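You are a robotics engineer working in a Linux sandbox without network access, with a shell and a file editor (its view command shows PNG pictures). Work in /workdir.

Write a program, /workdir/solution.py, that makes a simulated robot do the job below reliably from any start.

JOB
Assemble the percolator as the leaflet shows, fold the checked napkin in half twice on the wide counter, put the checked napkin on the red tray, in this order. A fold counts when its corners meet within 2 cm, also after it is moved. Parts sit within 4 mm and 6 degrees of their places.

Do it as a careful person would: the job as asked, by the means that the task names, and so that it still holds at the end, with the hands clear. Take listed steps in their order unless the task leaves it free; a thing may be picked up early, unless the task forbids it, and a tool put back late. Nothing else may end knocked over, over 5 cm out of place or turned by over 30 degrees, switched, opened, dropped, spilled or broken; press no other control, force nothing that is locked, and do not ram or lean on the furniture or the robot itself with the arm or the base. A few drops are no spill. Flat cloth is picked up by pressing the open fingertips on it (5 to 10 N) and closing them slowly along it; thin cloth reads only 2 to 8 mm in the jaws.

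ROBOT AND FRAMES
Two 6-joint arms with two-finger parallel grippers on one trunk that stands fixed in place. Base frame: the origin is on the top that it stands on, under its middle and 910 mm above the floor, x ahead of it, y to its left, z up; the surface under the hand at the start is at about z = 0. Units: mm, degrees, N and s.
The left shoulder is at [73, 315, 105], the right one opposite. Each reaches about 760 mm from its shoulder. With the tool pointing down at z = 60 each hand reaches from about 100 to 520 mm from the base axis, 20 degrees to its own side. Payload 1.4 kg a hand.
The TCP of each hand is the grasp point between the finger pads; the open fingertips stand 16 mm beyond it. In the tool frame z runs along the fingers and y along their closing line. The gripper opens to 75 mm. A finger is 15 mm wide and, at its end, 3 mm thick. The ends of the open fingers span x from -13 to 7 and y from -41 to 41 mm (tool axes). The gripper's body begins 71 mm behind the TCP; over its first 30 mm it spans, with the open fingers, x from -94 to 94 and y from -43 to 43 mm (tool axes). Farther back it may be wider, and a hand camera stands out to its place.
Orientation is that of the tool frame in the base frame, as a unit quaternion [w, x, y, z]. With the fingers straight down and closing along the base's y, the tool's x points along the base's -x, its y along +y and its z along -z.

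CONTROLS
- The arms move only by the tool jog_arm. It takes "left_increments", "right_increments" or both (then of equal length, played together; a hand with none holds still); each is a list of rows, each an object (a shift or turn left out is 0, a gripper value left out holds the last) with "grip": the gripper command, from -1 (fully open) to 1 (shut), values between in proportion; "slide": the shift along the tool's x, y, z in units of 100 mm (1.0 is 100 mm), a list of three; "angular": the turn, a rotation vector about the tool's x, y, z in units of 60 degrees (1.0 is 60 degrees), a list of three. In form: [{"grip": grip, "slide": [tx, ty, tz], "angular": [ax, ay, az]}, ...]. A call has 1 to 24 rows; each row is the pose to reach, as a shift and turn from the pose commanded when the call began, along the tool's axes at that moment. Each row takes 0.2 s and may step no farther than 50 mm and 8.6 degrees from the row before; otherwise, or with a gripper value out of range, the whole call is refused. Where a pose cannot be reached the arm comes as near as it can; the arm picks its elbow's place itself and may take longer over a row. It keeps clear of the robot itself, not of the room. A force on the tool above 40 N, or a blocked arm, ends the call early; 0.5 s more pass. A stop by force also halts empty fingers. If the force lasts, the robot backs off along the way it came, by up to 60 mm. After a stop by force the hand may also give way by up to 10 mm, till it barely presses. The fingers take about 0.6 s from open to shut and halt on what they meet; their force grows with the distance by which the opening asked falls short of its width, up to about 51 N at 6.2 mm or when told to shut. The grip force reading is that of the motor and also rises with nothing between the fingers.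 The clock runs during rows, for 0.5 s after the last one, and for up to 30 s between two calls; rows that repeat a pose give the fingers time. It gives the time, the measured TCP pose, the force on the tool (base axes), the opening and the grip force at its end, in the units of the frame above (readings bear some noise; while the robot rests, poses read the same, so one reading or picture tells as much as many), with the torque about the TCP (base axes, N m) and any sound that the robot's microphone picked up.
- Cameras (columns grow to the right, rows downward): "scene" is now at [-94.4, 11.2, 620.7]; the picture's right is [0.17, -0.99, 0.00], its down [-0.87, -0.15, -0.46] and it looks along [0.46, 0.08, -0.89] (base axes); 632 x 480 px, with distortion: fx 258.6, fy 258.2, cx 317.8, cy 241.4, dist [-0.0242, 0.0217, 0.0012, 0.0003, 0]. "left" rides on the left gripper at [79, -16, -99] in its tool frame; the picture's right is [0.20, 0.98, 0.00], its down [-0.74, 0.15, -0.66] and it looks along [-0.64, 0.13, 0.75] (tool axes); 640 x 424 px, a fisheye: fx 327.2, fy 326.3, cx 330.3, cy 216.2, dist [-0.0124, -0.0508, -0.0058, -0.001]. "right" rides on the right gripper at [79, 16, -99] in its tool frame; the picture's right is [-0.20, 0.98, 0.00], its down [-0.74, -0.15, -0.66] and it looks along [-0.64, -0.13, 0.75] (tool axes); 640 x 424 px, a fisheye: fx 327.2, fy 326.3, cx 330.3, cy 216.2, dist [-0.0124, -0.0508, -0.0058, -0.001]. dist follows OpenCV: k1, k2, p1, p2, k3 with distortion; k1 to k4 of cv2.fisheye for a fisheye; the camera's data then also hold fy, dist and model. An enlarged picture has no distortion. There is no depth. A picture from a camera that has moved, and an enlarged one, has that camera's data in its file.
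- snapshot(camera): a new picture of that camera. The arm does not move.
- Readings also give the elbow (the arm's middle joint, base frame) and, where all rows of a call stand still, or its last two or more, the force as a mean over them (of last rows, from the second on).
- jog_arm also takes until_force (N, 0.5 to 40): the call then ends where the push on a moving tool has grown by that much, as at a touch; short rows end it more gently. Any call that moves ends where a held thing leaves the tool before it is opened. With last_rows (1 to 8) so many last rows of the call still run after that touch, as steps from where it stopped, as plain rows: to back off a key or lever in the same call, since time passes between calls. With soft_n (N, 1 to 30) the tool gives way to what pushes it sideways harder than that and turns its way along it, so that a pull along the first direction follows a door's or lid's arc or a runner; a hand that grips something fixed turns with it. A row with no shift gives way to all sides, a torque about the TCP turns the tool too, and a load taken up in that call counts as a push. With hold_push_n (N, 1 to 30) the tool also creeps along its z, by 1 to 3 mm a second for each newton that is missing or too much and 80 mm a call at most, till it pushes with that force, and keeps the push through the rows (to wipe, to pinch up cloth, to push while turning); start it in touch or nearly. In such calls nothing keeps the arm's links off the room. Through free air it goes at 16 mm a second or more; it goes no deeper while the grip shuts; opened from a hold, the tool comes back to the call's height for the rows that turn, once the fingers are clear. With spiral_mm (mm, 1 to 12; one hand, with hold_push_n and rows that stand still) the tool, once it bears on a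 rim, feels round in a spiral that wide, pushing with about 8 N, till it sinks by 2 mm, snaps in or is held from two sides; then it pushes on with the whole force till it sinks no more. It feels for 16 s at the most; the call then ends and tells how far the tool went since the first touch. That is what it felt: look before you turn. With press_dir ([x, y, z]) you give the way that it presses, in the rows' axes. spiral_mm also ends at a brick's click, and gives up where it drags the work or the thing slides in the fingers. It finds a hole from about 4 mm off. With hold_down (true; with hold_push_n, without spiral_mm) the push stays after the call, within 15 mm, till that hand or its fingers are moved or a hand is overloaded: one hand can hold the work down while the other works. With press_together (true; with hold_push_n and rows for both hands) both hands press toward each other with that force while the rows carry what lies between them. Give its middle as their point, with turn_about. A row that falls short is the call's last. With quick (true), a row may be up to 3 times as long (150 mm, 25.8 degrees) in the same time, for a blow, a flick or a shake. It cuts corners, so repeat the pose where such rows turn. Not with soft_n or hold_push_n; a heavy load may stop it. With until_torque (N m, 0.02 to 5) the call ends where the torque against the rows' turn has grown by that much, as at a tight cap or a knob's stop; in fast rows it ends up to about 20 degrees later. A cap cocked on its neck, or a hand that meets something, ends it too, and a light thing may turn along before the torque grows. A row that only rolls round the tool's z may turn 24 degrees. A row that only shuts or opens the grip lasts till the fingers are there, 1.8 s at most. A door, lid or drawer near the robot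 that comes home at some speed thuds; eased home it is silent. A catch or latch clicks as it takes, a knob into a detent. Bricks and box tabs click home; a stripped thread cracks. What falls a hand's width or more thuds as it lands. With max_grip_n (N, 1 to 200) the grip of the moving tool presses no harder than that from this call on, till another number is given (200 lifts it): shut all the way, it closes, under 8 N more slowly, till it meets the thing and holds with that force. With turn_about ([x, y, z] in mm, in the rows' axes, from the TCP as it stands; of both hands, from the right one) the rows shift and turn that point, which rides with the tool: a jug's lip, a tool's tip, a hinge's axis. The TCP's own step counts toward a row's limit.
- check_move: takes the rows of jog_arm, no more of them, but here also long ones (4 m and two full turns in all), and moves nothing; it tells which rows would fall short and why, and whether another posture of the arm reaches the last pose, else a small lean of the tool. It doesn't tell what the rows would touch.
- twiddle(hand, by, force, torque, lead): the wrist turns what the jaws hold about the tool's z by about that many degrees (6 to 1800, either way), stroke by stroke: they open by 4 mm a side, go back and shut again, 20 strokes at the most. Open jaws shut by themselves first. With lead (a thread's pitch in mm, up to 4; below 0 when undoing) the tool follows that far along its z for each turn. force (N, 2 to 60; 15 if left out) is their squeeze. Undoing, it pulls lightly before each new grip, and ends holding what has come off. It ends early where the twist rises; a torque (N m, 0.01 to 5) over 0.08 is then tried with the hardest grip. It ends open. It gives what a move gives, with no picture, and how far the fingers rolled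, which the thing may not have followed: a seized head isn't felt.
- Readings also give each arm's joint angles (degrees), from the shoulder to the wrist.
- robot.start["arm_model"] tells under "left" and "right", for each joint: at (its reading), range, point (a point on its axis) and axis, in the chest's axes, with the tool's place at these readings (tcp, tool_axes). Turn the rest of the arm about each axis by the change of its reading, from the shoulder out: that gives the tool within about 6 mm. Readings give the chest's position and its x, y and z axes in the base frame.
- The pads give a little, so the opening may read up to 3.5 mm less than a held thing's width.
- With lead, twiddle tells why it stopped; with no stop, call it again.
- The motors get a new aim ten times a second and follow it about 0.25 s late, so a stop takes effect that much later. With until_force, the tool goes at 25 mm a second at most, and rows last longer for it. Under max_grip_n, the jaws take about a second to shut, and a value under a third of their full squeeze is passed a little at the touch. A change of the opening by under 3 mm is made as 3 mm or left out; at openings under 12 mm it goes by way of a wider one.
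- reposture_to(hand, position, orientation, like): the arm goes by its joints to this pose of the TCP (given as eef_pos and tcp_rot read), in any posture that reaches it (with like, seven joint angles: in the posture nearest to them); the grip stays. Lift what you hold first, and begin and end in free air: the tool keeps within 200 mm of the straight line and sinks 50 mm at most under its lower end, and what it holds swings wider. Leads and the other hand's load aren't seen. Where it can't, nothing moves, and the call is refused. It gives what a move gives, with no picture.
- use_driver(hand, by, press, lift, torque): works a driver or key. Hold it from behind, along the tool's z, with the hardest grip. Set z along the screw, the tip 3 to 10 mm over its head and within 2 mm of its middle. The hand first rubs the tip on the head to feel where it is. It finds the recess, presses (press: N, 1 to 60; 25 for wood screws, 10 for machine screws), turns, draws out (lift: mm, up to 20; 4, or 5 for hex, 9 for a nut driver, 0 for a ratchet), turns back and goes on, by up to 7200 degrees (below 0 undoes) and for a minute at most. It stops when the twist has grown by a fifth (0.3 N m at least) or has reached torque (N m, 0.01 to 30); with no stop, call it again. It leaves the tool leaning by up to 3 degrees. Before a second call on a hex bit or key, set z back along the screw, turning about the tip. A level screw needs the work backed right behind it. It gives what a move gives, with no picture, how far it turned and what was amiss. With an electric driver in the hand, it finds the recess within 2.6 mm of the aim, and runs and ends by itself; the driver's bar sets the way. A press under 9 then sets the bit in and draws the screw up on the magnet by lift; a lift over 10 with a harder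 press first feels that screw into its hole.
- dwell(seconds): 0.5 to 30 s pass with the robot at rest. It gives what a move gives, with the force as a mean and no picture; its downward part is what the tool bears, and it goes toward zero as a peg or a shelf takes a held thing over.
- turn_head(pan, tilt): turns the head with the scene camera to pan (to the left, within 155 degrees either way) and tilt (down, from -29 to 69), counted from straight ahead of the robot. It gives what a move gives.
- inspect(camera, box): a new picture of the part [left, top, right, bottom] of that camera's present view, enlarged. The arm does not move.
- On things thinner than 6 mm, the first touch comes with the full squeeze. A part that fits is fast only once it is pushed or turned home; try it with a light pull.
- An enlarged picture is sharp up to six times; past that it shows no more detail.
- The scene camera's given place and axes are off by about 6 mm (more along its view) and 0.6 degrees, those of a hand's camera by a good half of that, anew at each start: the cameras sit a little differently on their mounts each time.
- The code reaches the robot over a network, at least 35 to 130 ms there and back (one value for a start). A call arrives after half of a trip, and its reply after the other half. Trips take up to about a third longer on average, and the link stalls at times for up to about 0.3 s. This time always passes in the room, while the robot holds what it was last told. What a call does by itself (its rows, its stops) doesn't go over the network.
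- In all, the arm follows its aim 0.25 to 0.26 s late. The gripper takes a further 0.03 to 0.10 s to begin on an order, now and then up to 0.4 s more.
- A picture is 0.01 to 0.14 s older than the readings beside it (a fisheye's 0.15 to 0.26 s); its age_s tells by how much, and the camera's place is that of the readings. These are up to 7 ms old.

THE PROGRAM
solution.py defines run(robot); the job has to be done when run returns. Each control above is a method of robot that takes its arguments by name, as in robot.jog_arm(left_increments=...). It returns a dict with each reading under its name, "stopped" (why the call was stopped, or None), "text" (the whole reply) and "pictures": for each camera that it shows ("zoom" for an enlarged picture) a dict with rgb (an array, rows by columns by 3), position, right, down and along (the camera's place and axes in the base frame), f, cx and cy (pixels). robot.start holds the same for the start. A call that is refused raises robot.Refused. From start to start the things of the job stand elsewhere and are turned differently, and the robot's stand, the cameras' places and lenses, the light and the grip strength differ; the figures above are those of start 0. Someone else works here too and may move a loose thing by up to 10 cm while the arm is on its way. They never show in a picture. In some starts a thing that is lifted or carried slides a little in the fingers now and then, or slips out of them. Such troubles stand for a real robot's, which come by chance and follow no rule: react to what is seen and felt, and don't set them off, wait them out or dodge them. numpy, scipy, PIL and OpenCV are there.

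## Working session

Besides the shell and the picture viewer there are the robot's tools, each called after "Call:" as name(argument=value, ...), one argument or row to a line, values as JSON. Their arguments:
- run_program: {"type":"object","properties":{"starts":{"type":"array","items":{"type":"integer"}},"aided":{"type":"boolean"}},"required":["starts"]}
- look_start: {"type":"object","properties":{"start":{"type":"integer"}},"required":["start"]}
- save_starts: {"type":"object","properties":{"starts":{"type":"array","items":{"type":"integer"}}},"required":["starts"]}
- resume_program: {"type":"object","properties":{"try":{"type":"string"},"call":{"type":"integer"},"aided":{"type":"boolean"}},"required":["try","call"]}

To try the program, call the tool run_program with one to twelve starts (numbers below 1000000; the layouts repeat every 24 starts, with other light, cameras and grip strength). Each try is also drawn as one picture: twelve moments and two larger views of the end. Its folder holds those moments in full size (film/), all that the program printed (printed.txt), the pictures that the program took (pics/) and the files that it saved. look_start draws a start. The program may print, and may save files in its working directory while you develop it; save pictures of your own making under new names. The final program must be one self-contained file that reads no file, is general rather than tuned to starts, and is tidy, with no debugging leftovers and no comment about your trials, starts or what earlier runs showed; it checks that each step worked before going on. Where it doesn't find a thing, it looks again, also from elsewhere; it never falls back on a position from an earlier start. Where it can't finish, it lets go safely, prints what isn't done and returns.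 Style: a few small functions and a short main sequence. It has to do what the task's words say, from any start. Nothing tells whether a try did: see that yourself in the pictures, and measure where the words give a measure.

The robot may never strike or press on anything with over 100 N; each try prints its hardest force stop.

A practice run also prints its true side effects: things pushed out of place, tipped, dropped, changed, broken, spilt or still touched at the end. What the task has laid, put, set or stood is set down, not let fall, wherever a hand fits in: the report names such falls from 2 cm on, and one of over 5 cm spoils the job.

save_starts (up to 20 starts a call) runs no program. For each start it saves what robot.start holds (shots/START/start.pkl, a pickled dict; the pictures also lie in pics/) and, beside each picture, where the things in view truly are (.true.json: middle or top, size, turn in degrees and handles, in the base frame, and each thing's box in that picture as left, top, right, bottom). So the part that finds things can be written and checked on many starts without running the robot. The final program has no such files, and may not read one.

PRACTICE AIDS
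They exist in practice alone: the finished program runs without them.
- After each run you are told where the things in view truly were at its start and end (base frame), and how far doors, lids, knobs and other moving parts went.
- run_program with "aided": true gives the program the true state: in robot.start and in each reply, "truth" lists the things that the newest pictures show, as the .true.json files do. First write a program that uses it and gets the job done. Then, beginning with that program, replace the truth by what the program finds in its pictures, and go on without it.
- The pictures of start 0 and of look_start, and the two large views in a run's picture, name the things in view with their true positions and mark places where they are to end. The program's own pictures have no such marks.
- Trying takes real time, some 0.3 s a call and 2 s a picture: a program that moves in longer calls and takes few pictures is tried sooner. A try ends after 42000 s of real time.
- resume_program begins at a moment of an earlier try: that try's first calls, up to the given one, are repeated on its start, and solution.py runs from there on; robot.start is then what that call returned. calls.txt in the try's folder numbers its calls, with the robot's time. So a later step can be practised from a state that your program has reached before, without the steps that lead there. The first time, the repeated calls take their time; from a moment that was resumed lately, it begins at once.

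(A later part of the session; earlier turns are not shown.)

```bash
cd /workdir && ls runs | tail -15 && for s in 205 158 171; do echo "== $s"; grep -E "gath|lopsided|stances|scrape|span|TROUBLE|NOTE|Trouble|miss" runs/169_*$s/out.txt | cut -c1-220; tail -3 runs/169_*$s/printed.txt | cut -c1-300; done
```

```text
168_start205
168_start214
168_start215
169_start145
169_start148
169_start154
169_start158
169_start162
169_start164
169_start165
169_start171
169_start177
169_start194
169_start205
169_start214
== 205
stances [ 5. -1. 0.] [ 0. -1. 0.] 10.24
gath l e1.7 t-1.0 -2,-4,-3/5 4,-2,-7/4 10,-2,-13/4 29,0,-19/3 27,-4,-29/4 asym 2
gath r e-2.7 t-1.2 3,5,1/1 10,7,-1/1 17,8,-4/2 29,9,-13/2 30,4,-25/3 asym 2
lopsided -28.25 -2.79
TROUBLE fold the fingers miss the middle of the napkin
stances [10. -1. 0.] [ 0. -1. 0.] 22.46
gath l e-2.7 t-1.2 1,3,0/-1 8,4,2/-2 13,5,-2/-2 21,8,-10/-4 7,-6,-25/4 asym -1
gath r e-0.9 t-1.3 0,3,0/1 5,4,-4/2 12,6,-8/2 21,5,-14/3 25,4,-24/1 asym -5
lopsided -28.43 -5.75
TROUBLE fold the fingers miss the middle of the napkin
stances [ 0. -1. 0.] [ 0. -1. 0.] -199
gath l e-27.2 t0.4 0,0,1/-0 4,1,-1/0 8,1,-6/0 29,7,-3/-3 9,-13,-20/7 asym 68
gath r e-0.9 t-1.3 1,3,0/1 9,5,-1/1 15,5,-6/1 23,6,-14/1 27,-0,-27/-0 asym 3
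lopsided 13.44 2.20
TROUBLE fold the napkin is not where it was seen
Trying again: the fingers miss the middle of the napkin
Trying again: the fingers miss the middle of the napkin
== 158
stances [ 5. -1. 0.] [ 0. -1. 0.] 24.31
gath l e3.4 t-0.6 0,-1,1/-0 4,-0,-4/-0 11,1,-9/-1 26,2,-16/-3 30,4,-19/-2 asym -4
gath r e-2.5 t-0.7 0,4,1/1 8,6,0/2 15,7,-3/2 31,8,-36/3 35,3,-49/3 asym -14
lopsided -2.98 -33.53
TROUBLE fold the fingers miss the middle of the napkin
stances [ 0. -1. 0.] [ 0. -1. 0.] 29.52
gath l e1.8 t-0.8 0,0,-0/-1 5,1,-6/-0 11,2,-11/-1 18,2,-16/-2 21,3,-16/-1 asym -5
gath r e-8.4 t-1.3 -3,6,6/2 5,9,8/2 10,9,6/3 25,9,-7/2 36,2,-7/5 asym 42
lopsided -1.09 44.08
TROUBLE fold the fingers miss the middle of the napkin
TROUBLE fold the napkin does not lie flat and square
Trying again: the fingers miss the middle of the napkin
Trying again: the fingers miss the middle of the napkin
== 171
stances [ 0. -1. 0.] [ 0. -1. 0.] 31.77
gath l e0.4 t-0.9 0,0,0/-1 7,0,-7/-1 11,1,-12/-2 26,1,-21/-2 34,2,-28/-3 asym 2
gath r e-1.1 t-1.1 3,2,1/1 8,2,-1/2 13,2,-5/2 24,3,-17/3 25,-2,-27/5 asym 3
lopsided 0.31 -0.82
scrape r [5,0,(-25,12,0),(-33,24,0)] 2.30 41 [[-3,-4,5],[3,-4,13]]
scrape l [6,6,(-20,9,3),(-47,36,-7)] 0.00 29
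NOTE None ["left hand out of reach, approached as far as the arm can: row 5 (row 5: the arm would meet the robot's body; short by 1.0 mm and 0.0 degrees)"]
scrape l [5,5,(-19,4,4),(-36,11,-1)] 2.20 25
TROUBLE fold the napkin is not where it was seen
```

```bash
cd /workdir && cat dev/src/f_folding.py
```

```text
# ---------------------------------------------------------------- handling the napkin

PRESS = 9  # the force of the fingertips on the cloth
LEVEL = -1  # the tilt at which both fingers bear about alike once they press
RIDGE = 50  # the opening with which the middle of the napkin is pinched
LANDING = 275  # x of the fingertips when they have laid a fold down
ON_CLOTH = lattice(range(-30, 11, 5), [LEVEL], [0])
IN_AIR = lattice(range(-30, 51, 5), range(-10, 61, 10), [0])
AT_CORNER = {'left': lattice((25, 35), [-7.5], (40, 50)), 'right': lattice((0, 10), [-6.3], [-35])}
BITE, SCRAPE = {'left': 38, 'right': 46}, 10  # the opening and the force with which a corner is scraped up
ASIDE = {'left': 6, 'right': 0}  # how far left of the corner that begins, as a leaning hand creeps to the right
LYING = np.array([172, 159])  # how long the lying half looks on its right and left side when the corners will meet
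LIFT, INSET = 130, 12  # where the fingertips hold a corner: over the counter while the crease forms, and in from the side
SIDE = 343  # of the open napkin
AMPLE = 22  # room for a hand


def slanted(arm, p, forward, lean, tilt, swing):
    """The pose with the tips at p that closes along `forward` turned by the swing, tilts that way and leans inward."""
    yaw = heading(forward) + swing
    return tilted(tips_at(p, yaw - 90 * arm.sign, lean), towards(yaw), tilt)


def upper_side(T):
    """The way from the lower finger of a tilted hand to the upper one."""
    return T[:3, 1] * np.sign(T[2, 1])


def plan_hands(points, forward, wishes, stances, posts):
    """For both hands, the stances (lean, tilt, skew) nearest to the wished ones that leave them room; and that room."""
    rooms, bodies, costs = [], [], []
    for arm, p in points.items():
        room, body = zip(*(arm.clearance(slanted(arm, p, forward, *stance), posts) for stance in stances))
        rooms.append(np.array(room))
        bodies.append(np.array(body))
        costs.append(np.sum(((stances - wishes[arm]) / [20, 15, 12]) ** 2, 1) + 0.5 * np.maximum(15 - rooms[-1], 0))
    a, b = bodies[0][:, None, :, None], bodies[1][:, None]
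    apart = np.min(norm(a[..., :3] - b[..., :3]) - a[..., 3] - b[..., 3], (2, 3))
    i, j = np.unravel_index(np.argmin(costs[0][:, None] + costs[1] + 0.5 * np.maximum(30 - apart, 0)), apart.shape)
    return dict(zip(points, stances[[i, j]])), min(rooms[0][i], rooms[1][j], apart[i, j])


def roomiest(arm, poses, posts):
    """The room that the hand has in the best of the poses, earlier ones preferred, and the index of that one."""
    best = (-np.inf, 0)
    for i, T in enumerate(poses):
        if best[0] < AMPLE - i:
            best = max(best, (min(arm.clearance(T, posts)[0], AMPLE) - i, i))
    return best


def motion(centre, move, angle):
    """A level motion that turns things about the centre and shifts them."""
    return rigid(about_z(angle), centre + move) @ rigid(p=-centre)


def oblong_room(poses, half, posts):
    """The room between the posts and an oblong with these half sides at the poses (x, y, heading)."""
    room = np.inf
    for place, radius, _ in posts:
        d = (place[0] - poses[..., 0] + 1j * (place[1] - poses[..., 1])) * np.exp(-1j * np.radians(poses[..., 2]))
        dx, dy = np.abs(d.real) - half[0], np.abs(d.imag) - half[1]
        room = np.minimum(room, np.hypot(np.maximum(dx, 0), np.maximum(dy, 0)) + np.minimum(np.maximum(dx, dy), 0) - radius)
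    return room


class Napkin:
    """Where the napkin lies, and the ways of sliding it."""

    def __init__(self, rig):
        self.rig = rig
        self.posts = self.seen = self.rim = self.corners = None

    def look(self, near=None):
        """Find the napkin, on the counter's right part or near a given place."""
        self.seen = overview(self.rig, COUNTER if near is None else plane(near - 200, near + 200, 1, 2))
        self.rim = silhouette(self.seen)
        self.corners = corners_of(self.rim)
        self.C = report(self)  # dbg
        if near is not None and norm(self.middle - near) > 70:
            self.look(self.middle)

    def survey(self, near=None):
        """Begin a step with the hands clear, and with a new look at the napkin and at what stands round it."""
        self.rig.withdraw()
        self.look(near)
        self.posts, self.rig.on_cloth = obstacles(self.rig), True

    @property
    def folds(self):
        """How often the napkin is folded, by its size."""
        errors = np.abs(np.sort(self.sides) - SIDE / np.array([[1, 1], [2, 1], [2, 2]])).max(1)
        if errors.min() > 55:
            raise Trouble('the napkin does not lie flat and square')
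        return errors.argmin()

    @property
    def middle(self):
        return self.corners.mean(0)

    @property
    def forward(self):
        near_left, near_right, far_right, far_left = self.corners
        return unit(far_left - near_left + far_right - near_right)

    @property
    def sides(self):
        """The napkin's lengths away from the robot and across."""
        edges = norm(self.corners - np.roll(self.corners, 1, 0))
        return np.array([edges[::2].mean(), edges[1::2].mean()])

    @property
    def barriers(self):
        """The posts that the lying napkin can run into."""
        bases = [(arm.base + [0, y, 0], 50 - abs(y) / 4, 0) for arm in self.rig.arms for y in (-65, 0, 65)]
        return self.posts[:1] + self.posts[-3:] + bases

    def edge(self, p, way):
        """The point where the napkin ends, going that way from p."""
        offsets = self.rim - p
        reach = offsets[np.abs(offsets @ np.cross(way, UP)) < 25] @ way
        return p + way * np.median(reach[reach > 0])

    def check(self, arms, sigma):
        if not all(calibrate(arm, self.seen, sigma) for arm in arms):
            raise Trouble('the napkin is not where it was seen')

    def approach(self, arm, p, yaws, motions, width, force):
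        """Press the open fingers on the cloth at p, in the pose that leaves the hand most room during the motions."""
        rig, poses = self.rig, [tips_at(p, yaw, lean) for yaw in yaws for lean in (0, -15, 15, -30, 30)]
        rooms = [min(arm.clearance(M @ T, self.posts)[0] for M in [np.eye(4), rigid(p=UP * 30), *motions]) for T in poses]
        best = np.argmax(np.minimum(rooms, 20) - [60 * T[2, 2] - 0.02 * arm.solve(T)[1] for T in poses])
        say('  approach', arm.side, p[:2], yaws[best // 5], best % 5, rooms[best])  # dbg
        if rooms[best] < -10:
            raise Trouble('there is no room for the hand')
        rig.go({arm: arm.swing(arm.raised(poses[best], 210))}, width=width)
        rig.go({arm: arm.raised(poses[best], 110)})
        self.check([arm], 3)
        rig.go({arm: arm.raised(poses[best], 55)}, step=25)
        rig.settle({arm: shift(poses[best], UP * 22)}, 2, step=25)
        rig.touch(arm, p[2] + 1, force, 10)

    def slide(self, arm, p, motions, yaws=np.arange(0, 360, 15)):
        """Press on the cloth at p and take it through the motions; its layers keep their places on each other."""
        self.approach(arm, p, yaws, motions[::-3], 75, PRESS)
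        arm.log = []  # dbg
        first = arm.pose
        for M in [*motions, motions[-1]]:
            self.rig.level([arm], PRESS)
            step = motion(arm.tip, (apply(M @ first, TIP) - arm.tip) * FLAT, np.degrees(gap(arm.pose, M @ first)[5]))
            self.rig.go({arm: step @ arm.pose}, 12, 5, hold_push_n=PRESS, press_dir=downward(arm), hold_down=True)
        say('  slid', (gap(first, arm.pose) * [1, 1, 1, 57, 57, 57])[[0, 1, 5]].round(), len(arm.log))  # dbg
        self.rig.go({arm: shift(arm.pose, UP * 45)}, step=15)
        self.rig.rise(arm, 200)

    def arrange(self, half, hands, places, cost):
        """Slide the napkin to a place (x, y, heading) of low cost where each hand has room in one of its poses on it."""
        def worth(place):
            T = rigid(about_z(place[2]), place * FLAT)
            room = min(oblong_room(place, half, self.barriers) + 20, AMPLE)
            for arm, poses in hands.items():
                room = min(room, roomiest(arm, T @ poses, self.posts)[0]) if room > -20 else room
            return room - cost(place)

        goal = max(places, key=worth)
        for margin in (8, 12, 16, 24, 32):
            length, width = self.sides
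            now = at_height(self.middle, heading(self.forward) + 90 * (length < 0.75 * width))
            say('arr', *now.round().astype(int), round(worth(now)), '>', *goal.astype(int), round(worth(goal)))  # dbg
            if worth(now) > worth(goal) - margin:
                return
            change = goal - now + UP * 5 * np.clip((goal - now)[2] / 3, -1, 1)
            motions = [motion(self.middle, step * FLAT, step[2]) for step in np.linspace(0, change, int(norm(change) / 11) + 3)[1:]]
            self.slide(self.rig.right, self.middle, motions, now[2] + (np.arange(0, 360, 30) if half[0] == half[1] else np.array([90, 270, 290])))
            self.look()
        raise Trouble('the napkin does not slide to where there is room')


class Folding:
    """Folds the napkin by pinching it up along its middle with both hands and laying it down doubled."""

    def __init__(self, napkin):
        self.rig, self.napkin = napkin.rig, napkin
        self.aim = dict.fromkeys(self.rig.arms, 0)  # how far beyond the middle each hand pinches, after a lopsided pinch

    def grips(self):
        """The points near the middle of the left and right edge at which the hands pinch."""
        napkin = self.napkin
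        near_left, near_right, far_right, far_left = napkin.corners
        across = unit(2 * unit(near_left - near_right + far_left - far_right) + np.cross(UP, napkin.forward))
        return {arm: napkin.edge(napkin.middle + napkin.forward * aim, across * arm.sign) - across * arm.sign * 16 for arm, aim in self.aim.items()}

    def route(self, grips, forward, stances, steps):
        """The hands' poses at each step (ahead, height, tilt) from the grip points, each planned from the one before."""
        paths = {arm: [] for arm in grips}
        for ahead, height, tilts in steps:
            points = {arm: p + forward * ahead + UP * height for arm, p in grips.items()}
            wishes = {arm: (stances[arm][0], tilt, 0) for arm, tilt in zip(grips, np.broadcast_to(tilts, 2))}
            stances, room = plan_hands(points, forward, wishes, IN_AIR, self.napkin.posts)
            if room < 8: say('  tight', ahead, height, *stances.values(), room)  # dbg
            for arm in grips:
                paths[arm].append(slanted(arm, points[arm], forward, *stances[arm]))
        return paths

    def descend(self, grips, stances):
        """Bring the open hands just over the grip points, checking on the way that they see the napkin where it was."""
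        rig, forward = self.rig, self.napkin.forward
        paths = self.route(grips, forward, stances, [(0, 80, 0), (0, 130, 0), (0, 240, 30)])
        low = {arm: slanted(arm, grips[arm], forward, *stances[arm]) for arm in grips}
        rig.go({arm: arm.swing(path[2]) for arm, path in paths.items()}, width=75)
        rig.go({arm: path[1] for arm, path in paths.items()})
        for arm in grips:
            if not arm.mount.any():
                arm.find_mount()
        self.napkin.check(grips, 0.5)
        rig.go({arm: [paths[arm][0], shift(low[arm], UP * 30)] for arm in grips}, step=25, width=RIDGE)
        self.napkin.check(grips, 0.5)
        rig.settle({arm: shift(T, UP * 10) for arm, T in low.items()}, 1.2, step=25)
        return low

    def pinch(self):
        """Press the fingertips on the cloth, gather a ridge between them, shut them on it, and raise it."""
        rig, arms = self.rig, self.rig.arms
        span, parted = rig.left.tip - rig.right.tip, 0
        gathered(self.napkin, 0)  # dbg
        for arm in arms:
            arm.log = []  # dbg
            rig.touch(arm, 0, PRESS, 8, hold_down=True)
        for width in (RIDGE - 10, RIDGE - 20):
            rig.level(arms, PRESS)
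            gathered(self.napkin, 1)  # dbg
            crept = np.clip(norm(span) - norm(rig.left.tip - rig.right.tip), 0, 10)  # the soft wrists give as they press
            parted += crept
            apart = {arm: inv(arm.pose) @ shift(arm.pose, unit(span) * arm.sign * crept) for arm in arms}
            rig.jog({arm: [jog_row(apart[arm], width + more) for more in (10, 5, 0, 0)] for arm in arms},
                    hold_push_n=PRESS, press_dir=downward(*arms), hold_down=True)
        gathered(self.napkin, 1)  # dbg
        for arm in arms:
            rig.push(arm, 1, 10)
        while not rig.jog(dict.fromkeys(arms, [jog_row(np.eye(4), 0)] * 3)):
            pass
        gathered(self.napkin, 1); say('pinch', *[arm.width for arm in arms])  # dbg
        rig.go({arm: shift(arm.pose, UP * 45 + unit(span) * arm.sign * (3 - parted)) for arm in arms}, step=15)

    def lopsided(self, arm):
        """By how much more cloth lies beyond the hand than before it; 0 if a corner does not show."""
        forward, outward = self.napkin.forward, np.cross(UP, self.napkin.forward) * arm.sign
        with suppress(Trouble):
            corners = [corner_seen(arm, arm.tip * FLAT + way * 130 + outward * 15, unit(way + outward), 60) for way in (forward, -forward)]
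            return (sum(corners) - 2 * arm.tip) @ forward
        return 0

    def check_pinch(self, low):
        """Make sure that both hands hold the napkin at its middle; if not, put it down and smooth it out."""
        rig, errors = self.rig, {arm: self.lopsided(arm) for arm in low}
        gathered(self.napkin, 2); say('lopsided', *errors.values())  # dbg
        if any(abs(errors[arm]) > 19 or arm.width < 1 for arm in low):
            self.aim = {arm: self.aim[arm] + errors[arm] / 9 for arm in low}
            rig.go({arm: shift(T, UP * 4) for arm, T in low.items()}, step=10)
            for widths in ([None] * 5, [14], range(20, 76, 9)):
                rig.jog(dict.fromkeys(low, [jog_row(np.eye(4), width) for width in widths]), hold_push_n=PRESS, press_dir=downward(*low))
            raise Trouble('the fingers miss the middle of the napkin')

    def touch_down(self):
        """Feel for the lying cloth, as the hands' heights are not known well where they lay it down."""
        for arm in self.rig.arms:
            self.rig.touch(arm, 3, 2, 6)

    def let_go(self, forward, stances):
        """Raise the upper fingers of the tilted hands off the cloth, and draw the lower ones out from under it."""
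        rig = self.rig
        opened = {arm: shift(arm.pose, 18 * upper_side(arm.pose)) for arm in rig.arms}
        rig.go(opened, step=8, width=38)
        close(rig.right, 'e')  # dbg
        clear = {arm: apply(T, TIP) - 25 * unit(T[:3, 2] * FLAT) for arm, T in opened.items()}
        rig.go(self.route(clear, forward, stances, [(0, 10, 45), (-10, 30, 45), (20, 145, 45)]), step=15)

    def landing(self):
        """The place between the pot and the microwave where a fold is laid down."""
        pot, (wall, radius, _) = self.napkin.posts[0][0], self.napkin.posts[-1]
        return np.array([LANDING, min((pot[1] - 44 + wall[1] + radius) / 2, -150), 0])

    def first_fold(self):
        """Pinch the napkin up along its middle till both halves hang, and lay it down doubled."""
        rig, napkin, hang = self.rig, self.napkin, SIDE / 2 - 10
        hands = {arm: [slanted(arm, [0, arm.sign * 155, 0], towards(0), lean, LEVEL, 0) for lean in (-10, 0, -25, 10)] for arm in rig.arms}
        now = at_height(napkin.middle, heading(napkin.forward))
        napkin.arrange((175, 175), hands, now + lattice(range(-150, 1, 15), range(-120, 61, 15), [0]),
                       lambda place: 0.06 * norm(place - now))
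        keep(rig)  # dbg
        grips, forward = self.grips(), napkin.forward
        stances, room = plan_hands(grips, forward, dict.fromkeys(grips, (0, LEVEL, 0)), ON_CLOTH, napkin.posts)
        say('stances', *stances.values(), room)  # dbg
        low = self.descend(grips, stances)
        self.pinch()
        self.check_pinch(low)
        grips = {arm: p + np.cross(UP, forward) * arm.sign * 4 for arm, p in grips.items()}
        rig.go(self.route(grips, forward, stances, [(0, 70, 0), (0, 110, 10), (0, hang + 20, 30)]), step=15)
        half = norm(np.subtract(*grips.values())) / 2
        ends = {arm: self.landing() + [0, arm.sign * half, 0] for arm in grips}
        steps = [(hang + 45, hang + 20, 40), (hang + 25, hang, 40), (hang - 20, hang - 20, 40), (hang - 60, hang - 52, 40), (10, 20, 45), (0, 13, 45)]
        paths = self.route(ends, towards(0), stances, steps)
        rig.go({arm: path[0] for arm, path in paths.items()}, step=15)
        rig.go({arm: path[1:] for arm, path in paths.items()}, step=15)
        self.touch_down()
        rig.settle({arm: shift(path[-1], [0, -4 * arm.sign, 0]) for arm, path in paths.items()}, 2.5, step=10)
        self.let_go(towards(0), stances)

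    def second_fold(self):
        """Turn the doubled napkin lengthwise, take its far corners, draw it out a little, and lay them on the near ones."""
        rig, napkin, arms = self.rig, self.napkin, self.rig.arms[::-1]
        hands = {arm: [slanted(arm, [160, arm.sign * 75, 0], towards(0), *stance) for stance in AT_CORNER[arm.side]] for arm in arms}
        napkin.arrange((175, 88), hands, lattice((280, 295, 310), range(-260, -110, 10), (0, 8, 16, 24)),
                       lambda place: norm((place - self.landing() - [20, 25, 0]) * [0.3, 0.05, 0.4]))
        keep(rig)  # dbg
        grips = {arm: Corner(napkin, arm, corner).take() for arm, corner in zip(arms, napkin.corners[2:])}
        rel(napkin, 'held', rig.right.tip, rig.left.tip); keep(rig, 'held', napkin.corners, napkin.C, napkin.posts, FIRST, list(grips.values()))  # dbg
        Flip(self, grips).run()

    def fold(self, number):
        """Make the first or the second fold, unless it is there already, and check it."""
        self.napkin.survey()
        if self.napkin.folds < number:
            (self.first_fold, self.second_fold)[self.napkin.folds]()
            self.napkin.look()
        if self.napkin.folds < number:
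            raise Trouble('the fold has not formed')


class Flip:
    """Turns the far half over by its held corners. Where the crease forms decides whether the corners meet."""

    def __init__(self, folding, grips):
        self.folding, self.rig, self.grips = folding, folding.rig, grips
        self.forward, self.stances = folding.napkin.forward, dict.fromkeys(grips, (30, 0, 0))
        self.corner = folding.napkin.corners[1] + self.forward * 130  # the loose corner of the lying half
        self.span = self.skew = None  # between the hands, and of their line to the lying half
        self.slack = np.array([-2.0, 3.0])  # by how much the right and the left hand keep inside the usual arc

    def look(self, within):
        """Follow the lying half by its near corners, and tell where the crease's ends are if they show."""
        middle = self.corner + about_z(45) @ self.forward * 120
        view = self.rig.scene(middle[0] + np.array([-150, 130]), middle[1] + np.array([-150, 150]))
        seen = layers(view, plane(middle - 180, middle + 180, 1, 1))
        rim, ways = silhouette(seen, 0.03), [about_z(angle) @ self.forward for angle in (-145, 135, -40, 40)]
        corner, other, *crease = (p if stands_free(seen, p := outermost(rim, way), way) else p * np.nan for way in ways)
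        if norm(corner - self.corner) < within:
            self.corner = corner
        if abs(norm(other - corner) - 165) < 12:
            self.forward = towards(heading(other - corner) - 93)
        warp(self, view, crease, self.excess(crease))  # dbg
        return crease

    def excess(self, crease):
        """How much too long the lying half is on the right and on the left; a hidden end is taken to be like the other."""
        sides = crease - self.corner
        excess = sides @ (unit(sides[0]) if np.isfinite(sides).all() else self.forward) - LYING
        known = np.abs(excess) < 45
        return np.where(known, excess, excess[known].sum())

    def follow(self, within):
        """Look, and keep to the line on which the cloth trails, as a pull to the side would turn the lying half."""
        self.look(within)
        offset = self.rig.right.tip - self.corner
        self.skew = offset @ np.cross(UP, self.forward) / (offset @ self.forward) - INSET / 135
        return offset @ self.forward

    def lead(self, steps):
        """Take the held corners through the steps (ahead of the lying corner, height, tilt)."""
        left, paths = np.cross(UP, self.forward), {arm: [] for arm in self.grips}
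        for step in steps:
            inward = unit(self.forward * (SIDE / 2 - step[0]) - UP * (step[1] - 15))
            ends = self.corner + left * (INSET + self.skew * step[0]) + [0 * UP, left * self.span + UP * 8] + np.outer(self.slack, inward)
            for arm, path in self.folding.route(dict(zip(paths, ends)), self.forward, self.stances, [step]).items():
                paths[arm] += path
        self.rig.go(paths, step=12)
        self.rig.settle({arm: path[-1] for arm, path in paths.items()}, 3, step=12)

    def taut_span(self):
        """Part the hands till the cloth between them tugs at the resting one."""
        left, right = self.rig.arms
        way = unit(left.tip - right.tip)
        for step in range(14):
            rest = right.tip
            self.rig.go({left: shift(left.pose, way * 5)})
            LOG.append(f'{(left.tip - right.tip) @ way:.0f}' + f'+{(right.tip - rest) @ way:.1f}' * int(abs((right.tip - rest) @ way) > 0.25))  # dbg
            if step and (right.tip - rest) @ way > 0.7:
                break
        return norm(left.tip - right.tip)

    def draw_out(self):
        """Drag the napkin forward by its raised end, and tell how far the hands are then ahead of the other end."""
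        closer = {arm: p - np.cross(UP, self.forward) * (arm.sign * 6 + 14) for arm, p in self.grips.items()}
        self.rig.go(self.folding.route(closer, self.forward, self.stances, [(5, 60, 20), (30, 100, 30), (75, LIFT - 4, 40)]), step=12)
        self.span = self.taut_span() - 11
        say('span', *LOG[:1], *LOG[-3:]); LOG.clear()  # dbg
        return np.clip(self.follow(100), 225, 255)

    def turn_over(self):
        self.lead([(160, LIFT, 30)])
        self.follow(50)
        self.lead([(113, 99, 30), (73, 65, 40)])
        with suppress(Trouble):
            self.corner = corner_seen(self.rig.right, self.corner, about_z(-145) @ self.forward, 25)
        self.lead([(39, 34, 40), (17, 15, (20, 40))])
        return self.excess(self.look(25))

    def let_go(self):
        """One hand after the other opens a little and combs its corner out."""
        rig = self.rig
        for arm in rig.arms:
            rig.go({arm: shift(arm.pose, 9 * upper_side(arm.pose))}, step=4, width=20)
            points = {other: other.tip + np.cross(UP, self.forward) * other.sign * 28 for other in rig.arms}
            rig.go({arm: self.folding.route(points, self.forward, self.stances, [(-35, 0, 30), (-38, 35, 30)])[arm]}, step=10)
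            where(rig, self.forward, 'p', arm)  # dbg
        rig.go(self.folding.route({arm: arm.tip for arm in rig.arms}, self.forward, self.stances, [(30, 120, 45)]), step=15)

    def run(self):
        ahead = self.draw_out()
        for attempt in range(3):
            excess = self.turn_over()
            if attempt == 2 or max(abs(excess[0]), abs(excess[1] - excess[0]) / 2) < 16:
                break
            self.lead([(75, 65, 30), (160, LIFT - 10, 30)])
            self.slack = self.slack - np.clip(excess * 0.3, -6, 6)
            self.lead([(230, LIFT - 10, 30), (ahead + 10 + self.slack[0], LIFT, 40)])
        self.lead([(16, 15, 40)])
        rig = self.rig; hand(rig.right, 'd'); hand(rig.left, 'd'); say('lay', *LOG); rel(self.folding.napkin, 'down', rig.right.tip); keep(rig, 'down', self.forward)  # dbg
        self.let_go()


class Corner:
    """A far corner of the doubled napkin, and the hand that takes it."""

    def __init__(self, napkin, arm, place):
        self.rig, self.napkin, self.arm, self.place = napkin.rig, napkin, arm, place
        self.bite, stances = BITE[arm.side], AT_CORNER[arm.side]
        room, best = roomiest(arm, [slanted(arm, place - napkin.forward * 12, napkin.forward, *stance) for stance in stances], napkin.posts)
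        if room < 0:
            raise Trouble('there is no room for the hand')
        self.stance = stances[best]
        self.out = about_z(self.stance[2]) @ napkin.forward

    def pose(self, distance, z):
        """The hand's pose at the height z, with the open outer finger that far beyond the corner."""
        p = self.place + self.out * (distance - self.bite / 2) + np.cross(UP, self.out) * ASIDE[self.arm.side]
        return self.arm.raised(slanted(self.arm, p, self.napkin.forward, *self.stance), z)

    @property
    def slope(self):
        """The tilt that the hand really has; it nears zero as the inner finger comes down on the cloth."""
        closing = self.arm.pose[:3, 1]
        return np.degrees(np.arcsin(closing[2] * np.sign(closing @ self.out)))

    def locate(self):
        """Find the counter's height and the corner's place from close by."""
        rig, arm = self.rig, self.arm
        above = self.pose(15, 45)
        rig.go({arm: shift(above, -15 * above[:3, 0] * FLAT)}, step=10, width=self.bite)
        self.place = corner_seen(arm, self.place, self.out, 50)
        rig.settle({arm: self.pose(15, 18)}, 3, step=15)
        rig.touch(arm, 0, 4, 8)
        with suppress(Trouble):
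            self.place = corner_seen(arm, self.place, self.out, 40)
        if rig.robot.truth and arm is rig.right: FIRST.setdefault('map', (self.place - nap(rig)[0][0]) * FLAT)  # dbg
        rig.go({arm: shift(arm.pose, UP * 25)}, step=10)
        return self.place

    def drag(self, distances, widths):
        arm = self.arm
        rows = [jog_row(inv(arm.pose) @ shift(arm.pose, -self.out * d), width) for d, width in zip(distances, widths)]
        self.rig.jog({arm: rows}, hold_push_n=SCRAPE, press_dir=downward(arm), hold_down=True)

    def scrape(self):
        """Sweep the corner into the jaws. The soft wrist, bent by the drag, keeps the outer finger under both layers."""
        rig, arm = self.rig, self.arm
        rig.settle({arm: self.pose(5, 8)}, step=10)
        rig.push(arm, SCRAPE, 6, hold_down=True)
        start = arm.tip
        self.log = [round((start - self.place) @ self.out + self.bite / 2), round((start - self.place) @ np.cross(UP, self.out))]; note = lambda: self.log.append((round(10 * self.slope), round((start - arm.tip) @ self.out), round((arm.tip - self.place) @ np.cross(UP, self.out))))  # dbg
        for _ in range(10):
            if (start - arm.tip) @ self.out < (3 if self.slope > -3.7 else 14):
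                self.drag((3, 6, 9), [None] * 3)
        note(); close(arm, 'a' if arm is rig.right else 'A')  # dbg
        self.drag(np.arange(1, 7) * 1.5, self.bite - np.arange(1, 7) * 4)
        note(); close(arm, 'b' if arm is rig.right else 'B')  # dbg
        rig.jaws(arm, 0, 0)

    def is_held(self):
        """Lift the corner and look whether a layer has stayed behind."""
        rig, arm = self.rig, self.arm
        rig.go({arm: shift(arm.pose, UP * 35 + self.out * 20)}, step=10)
        rig.go({arm: self.pose(-35, 50)}, step=10)
        rim = silhouette(layers(arm.look(), plane(self.place - 90, self.place + 90, 1, 1)), 0.05)
        cleared = (self.place - outermost(rim, self.out)) @ self.out
        say('scrape', arm.side[0], str(self.log).replace(' ', ''), arm.width, round(cleared), ints(in_tool(self.napkin)) * (arm is rig.right)); close(arm, 'c' if arm is rig.right else 'C')  # dbg
        return arm.width > 0.5 and cleared > (27 if arm is rig.left else 32)

    def take(self):
        """Get hold of the corner with all its layers, lean the hand out of the other's way, and tell where it is."""
        rig, arm = self.rig, self.arm
        rig.go({arm: arm.swing(self.pose(15, 220))}, width=self.bite)
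        rig.go({arm: self.pose(15, 120)})
        calibrate(arm, self.napkin.seen, 2)
        home = self.locate()
        for _ in range(5):
            self.scrape()
            if self.is_held():
                self.place, self.stance = home, (30, 0, self.stance[2] / 2)
                rig.go({arm: self.pose(self.bite / 2 - 40, 20)}, step=10)
                return home - self.out * 40
            rig.go({arm: self.pose(-11, 8)}, step=8)
            self.stance = self.stance * [1, 0, 1] + [0, max(self.stance[1], -6.5), 0]
            self.locate()
        raise Trouble('the fingers do not catch the corner')
```

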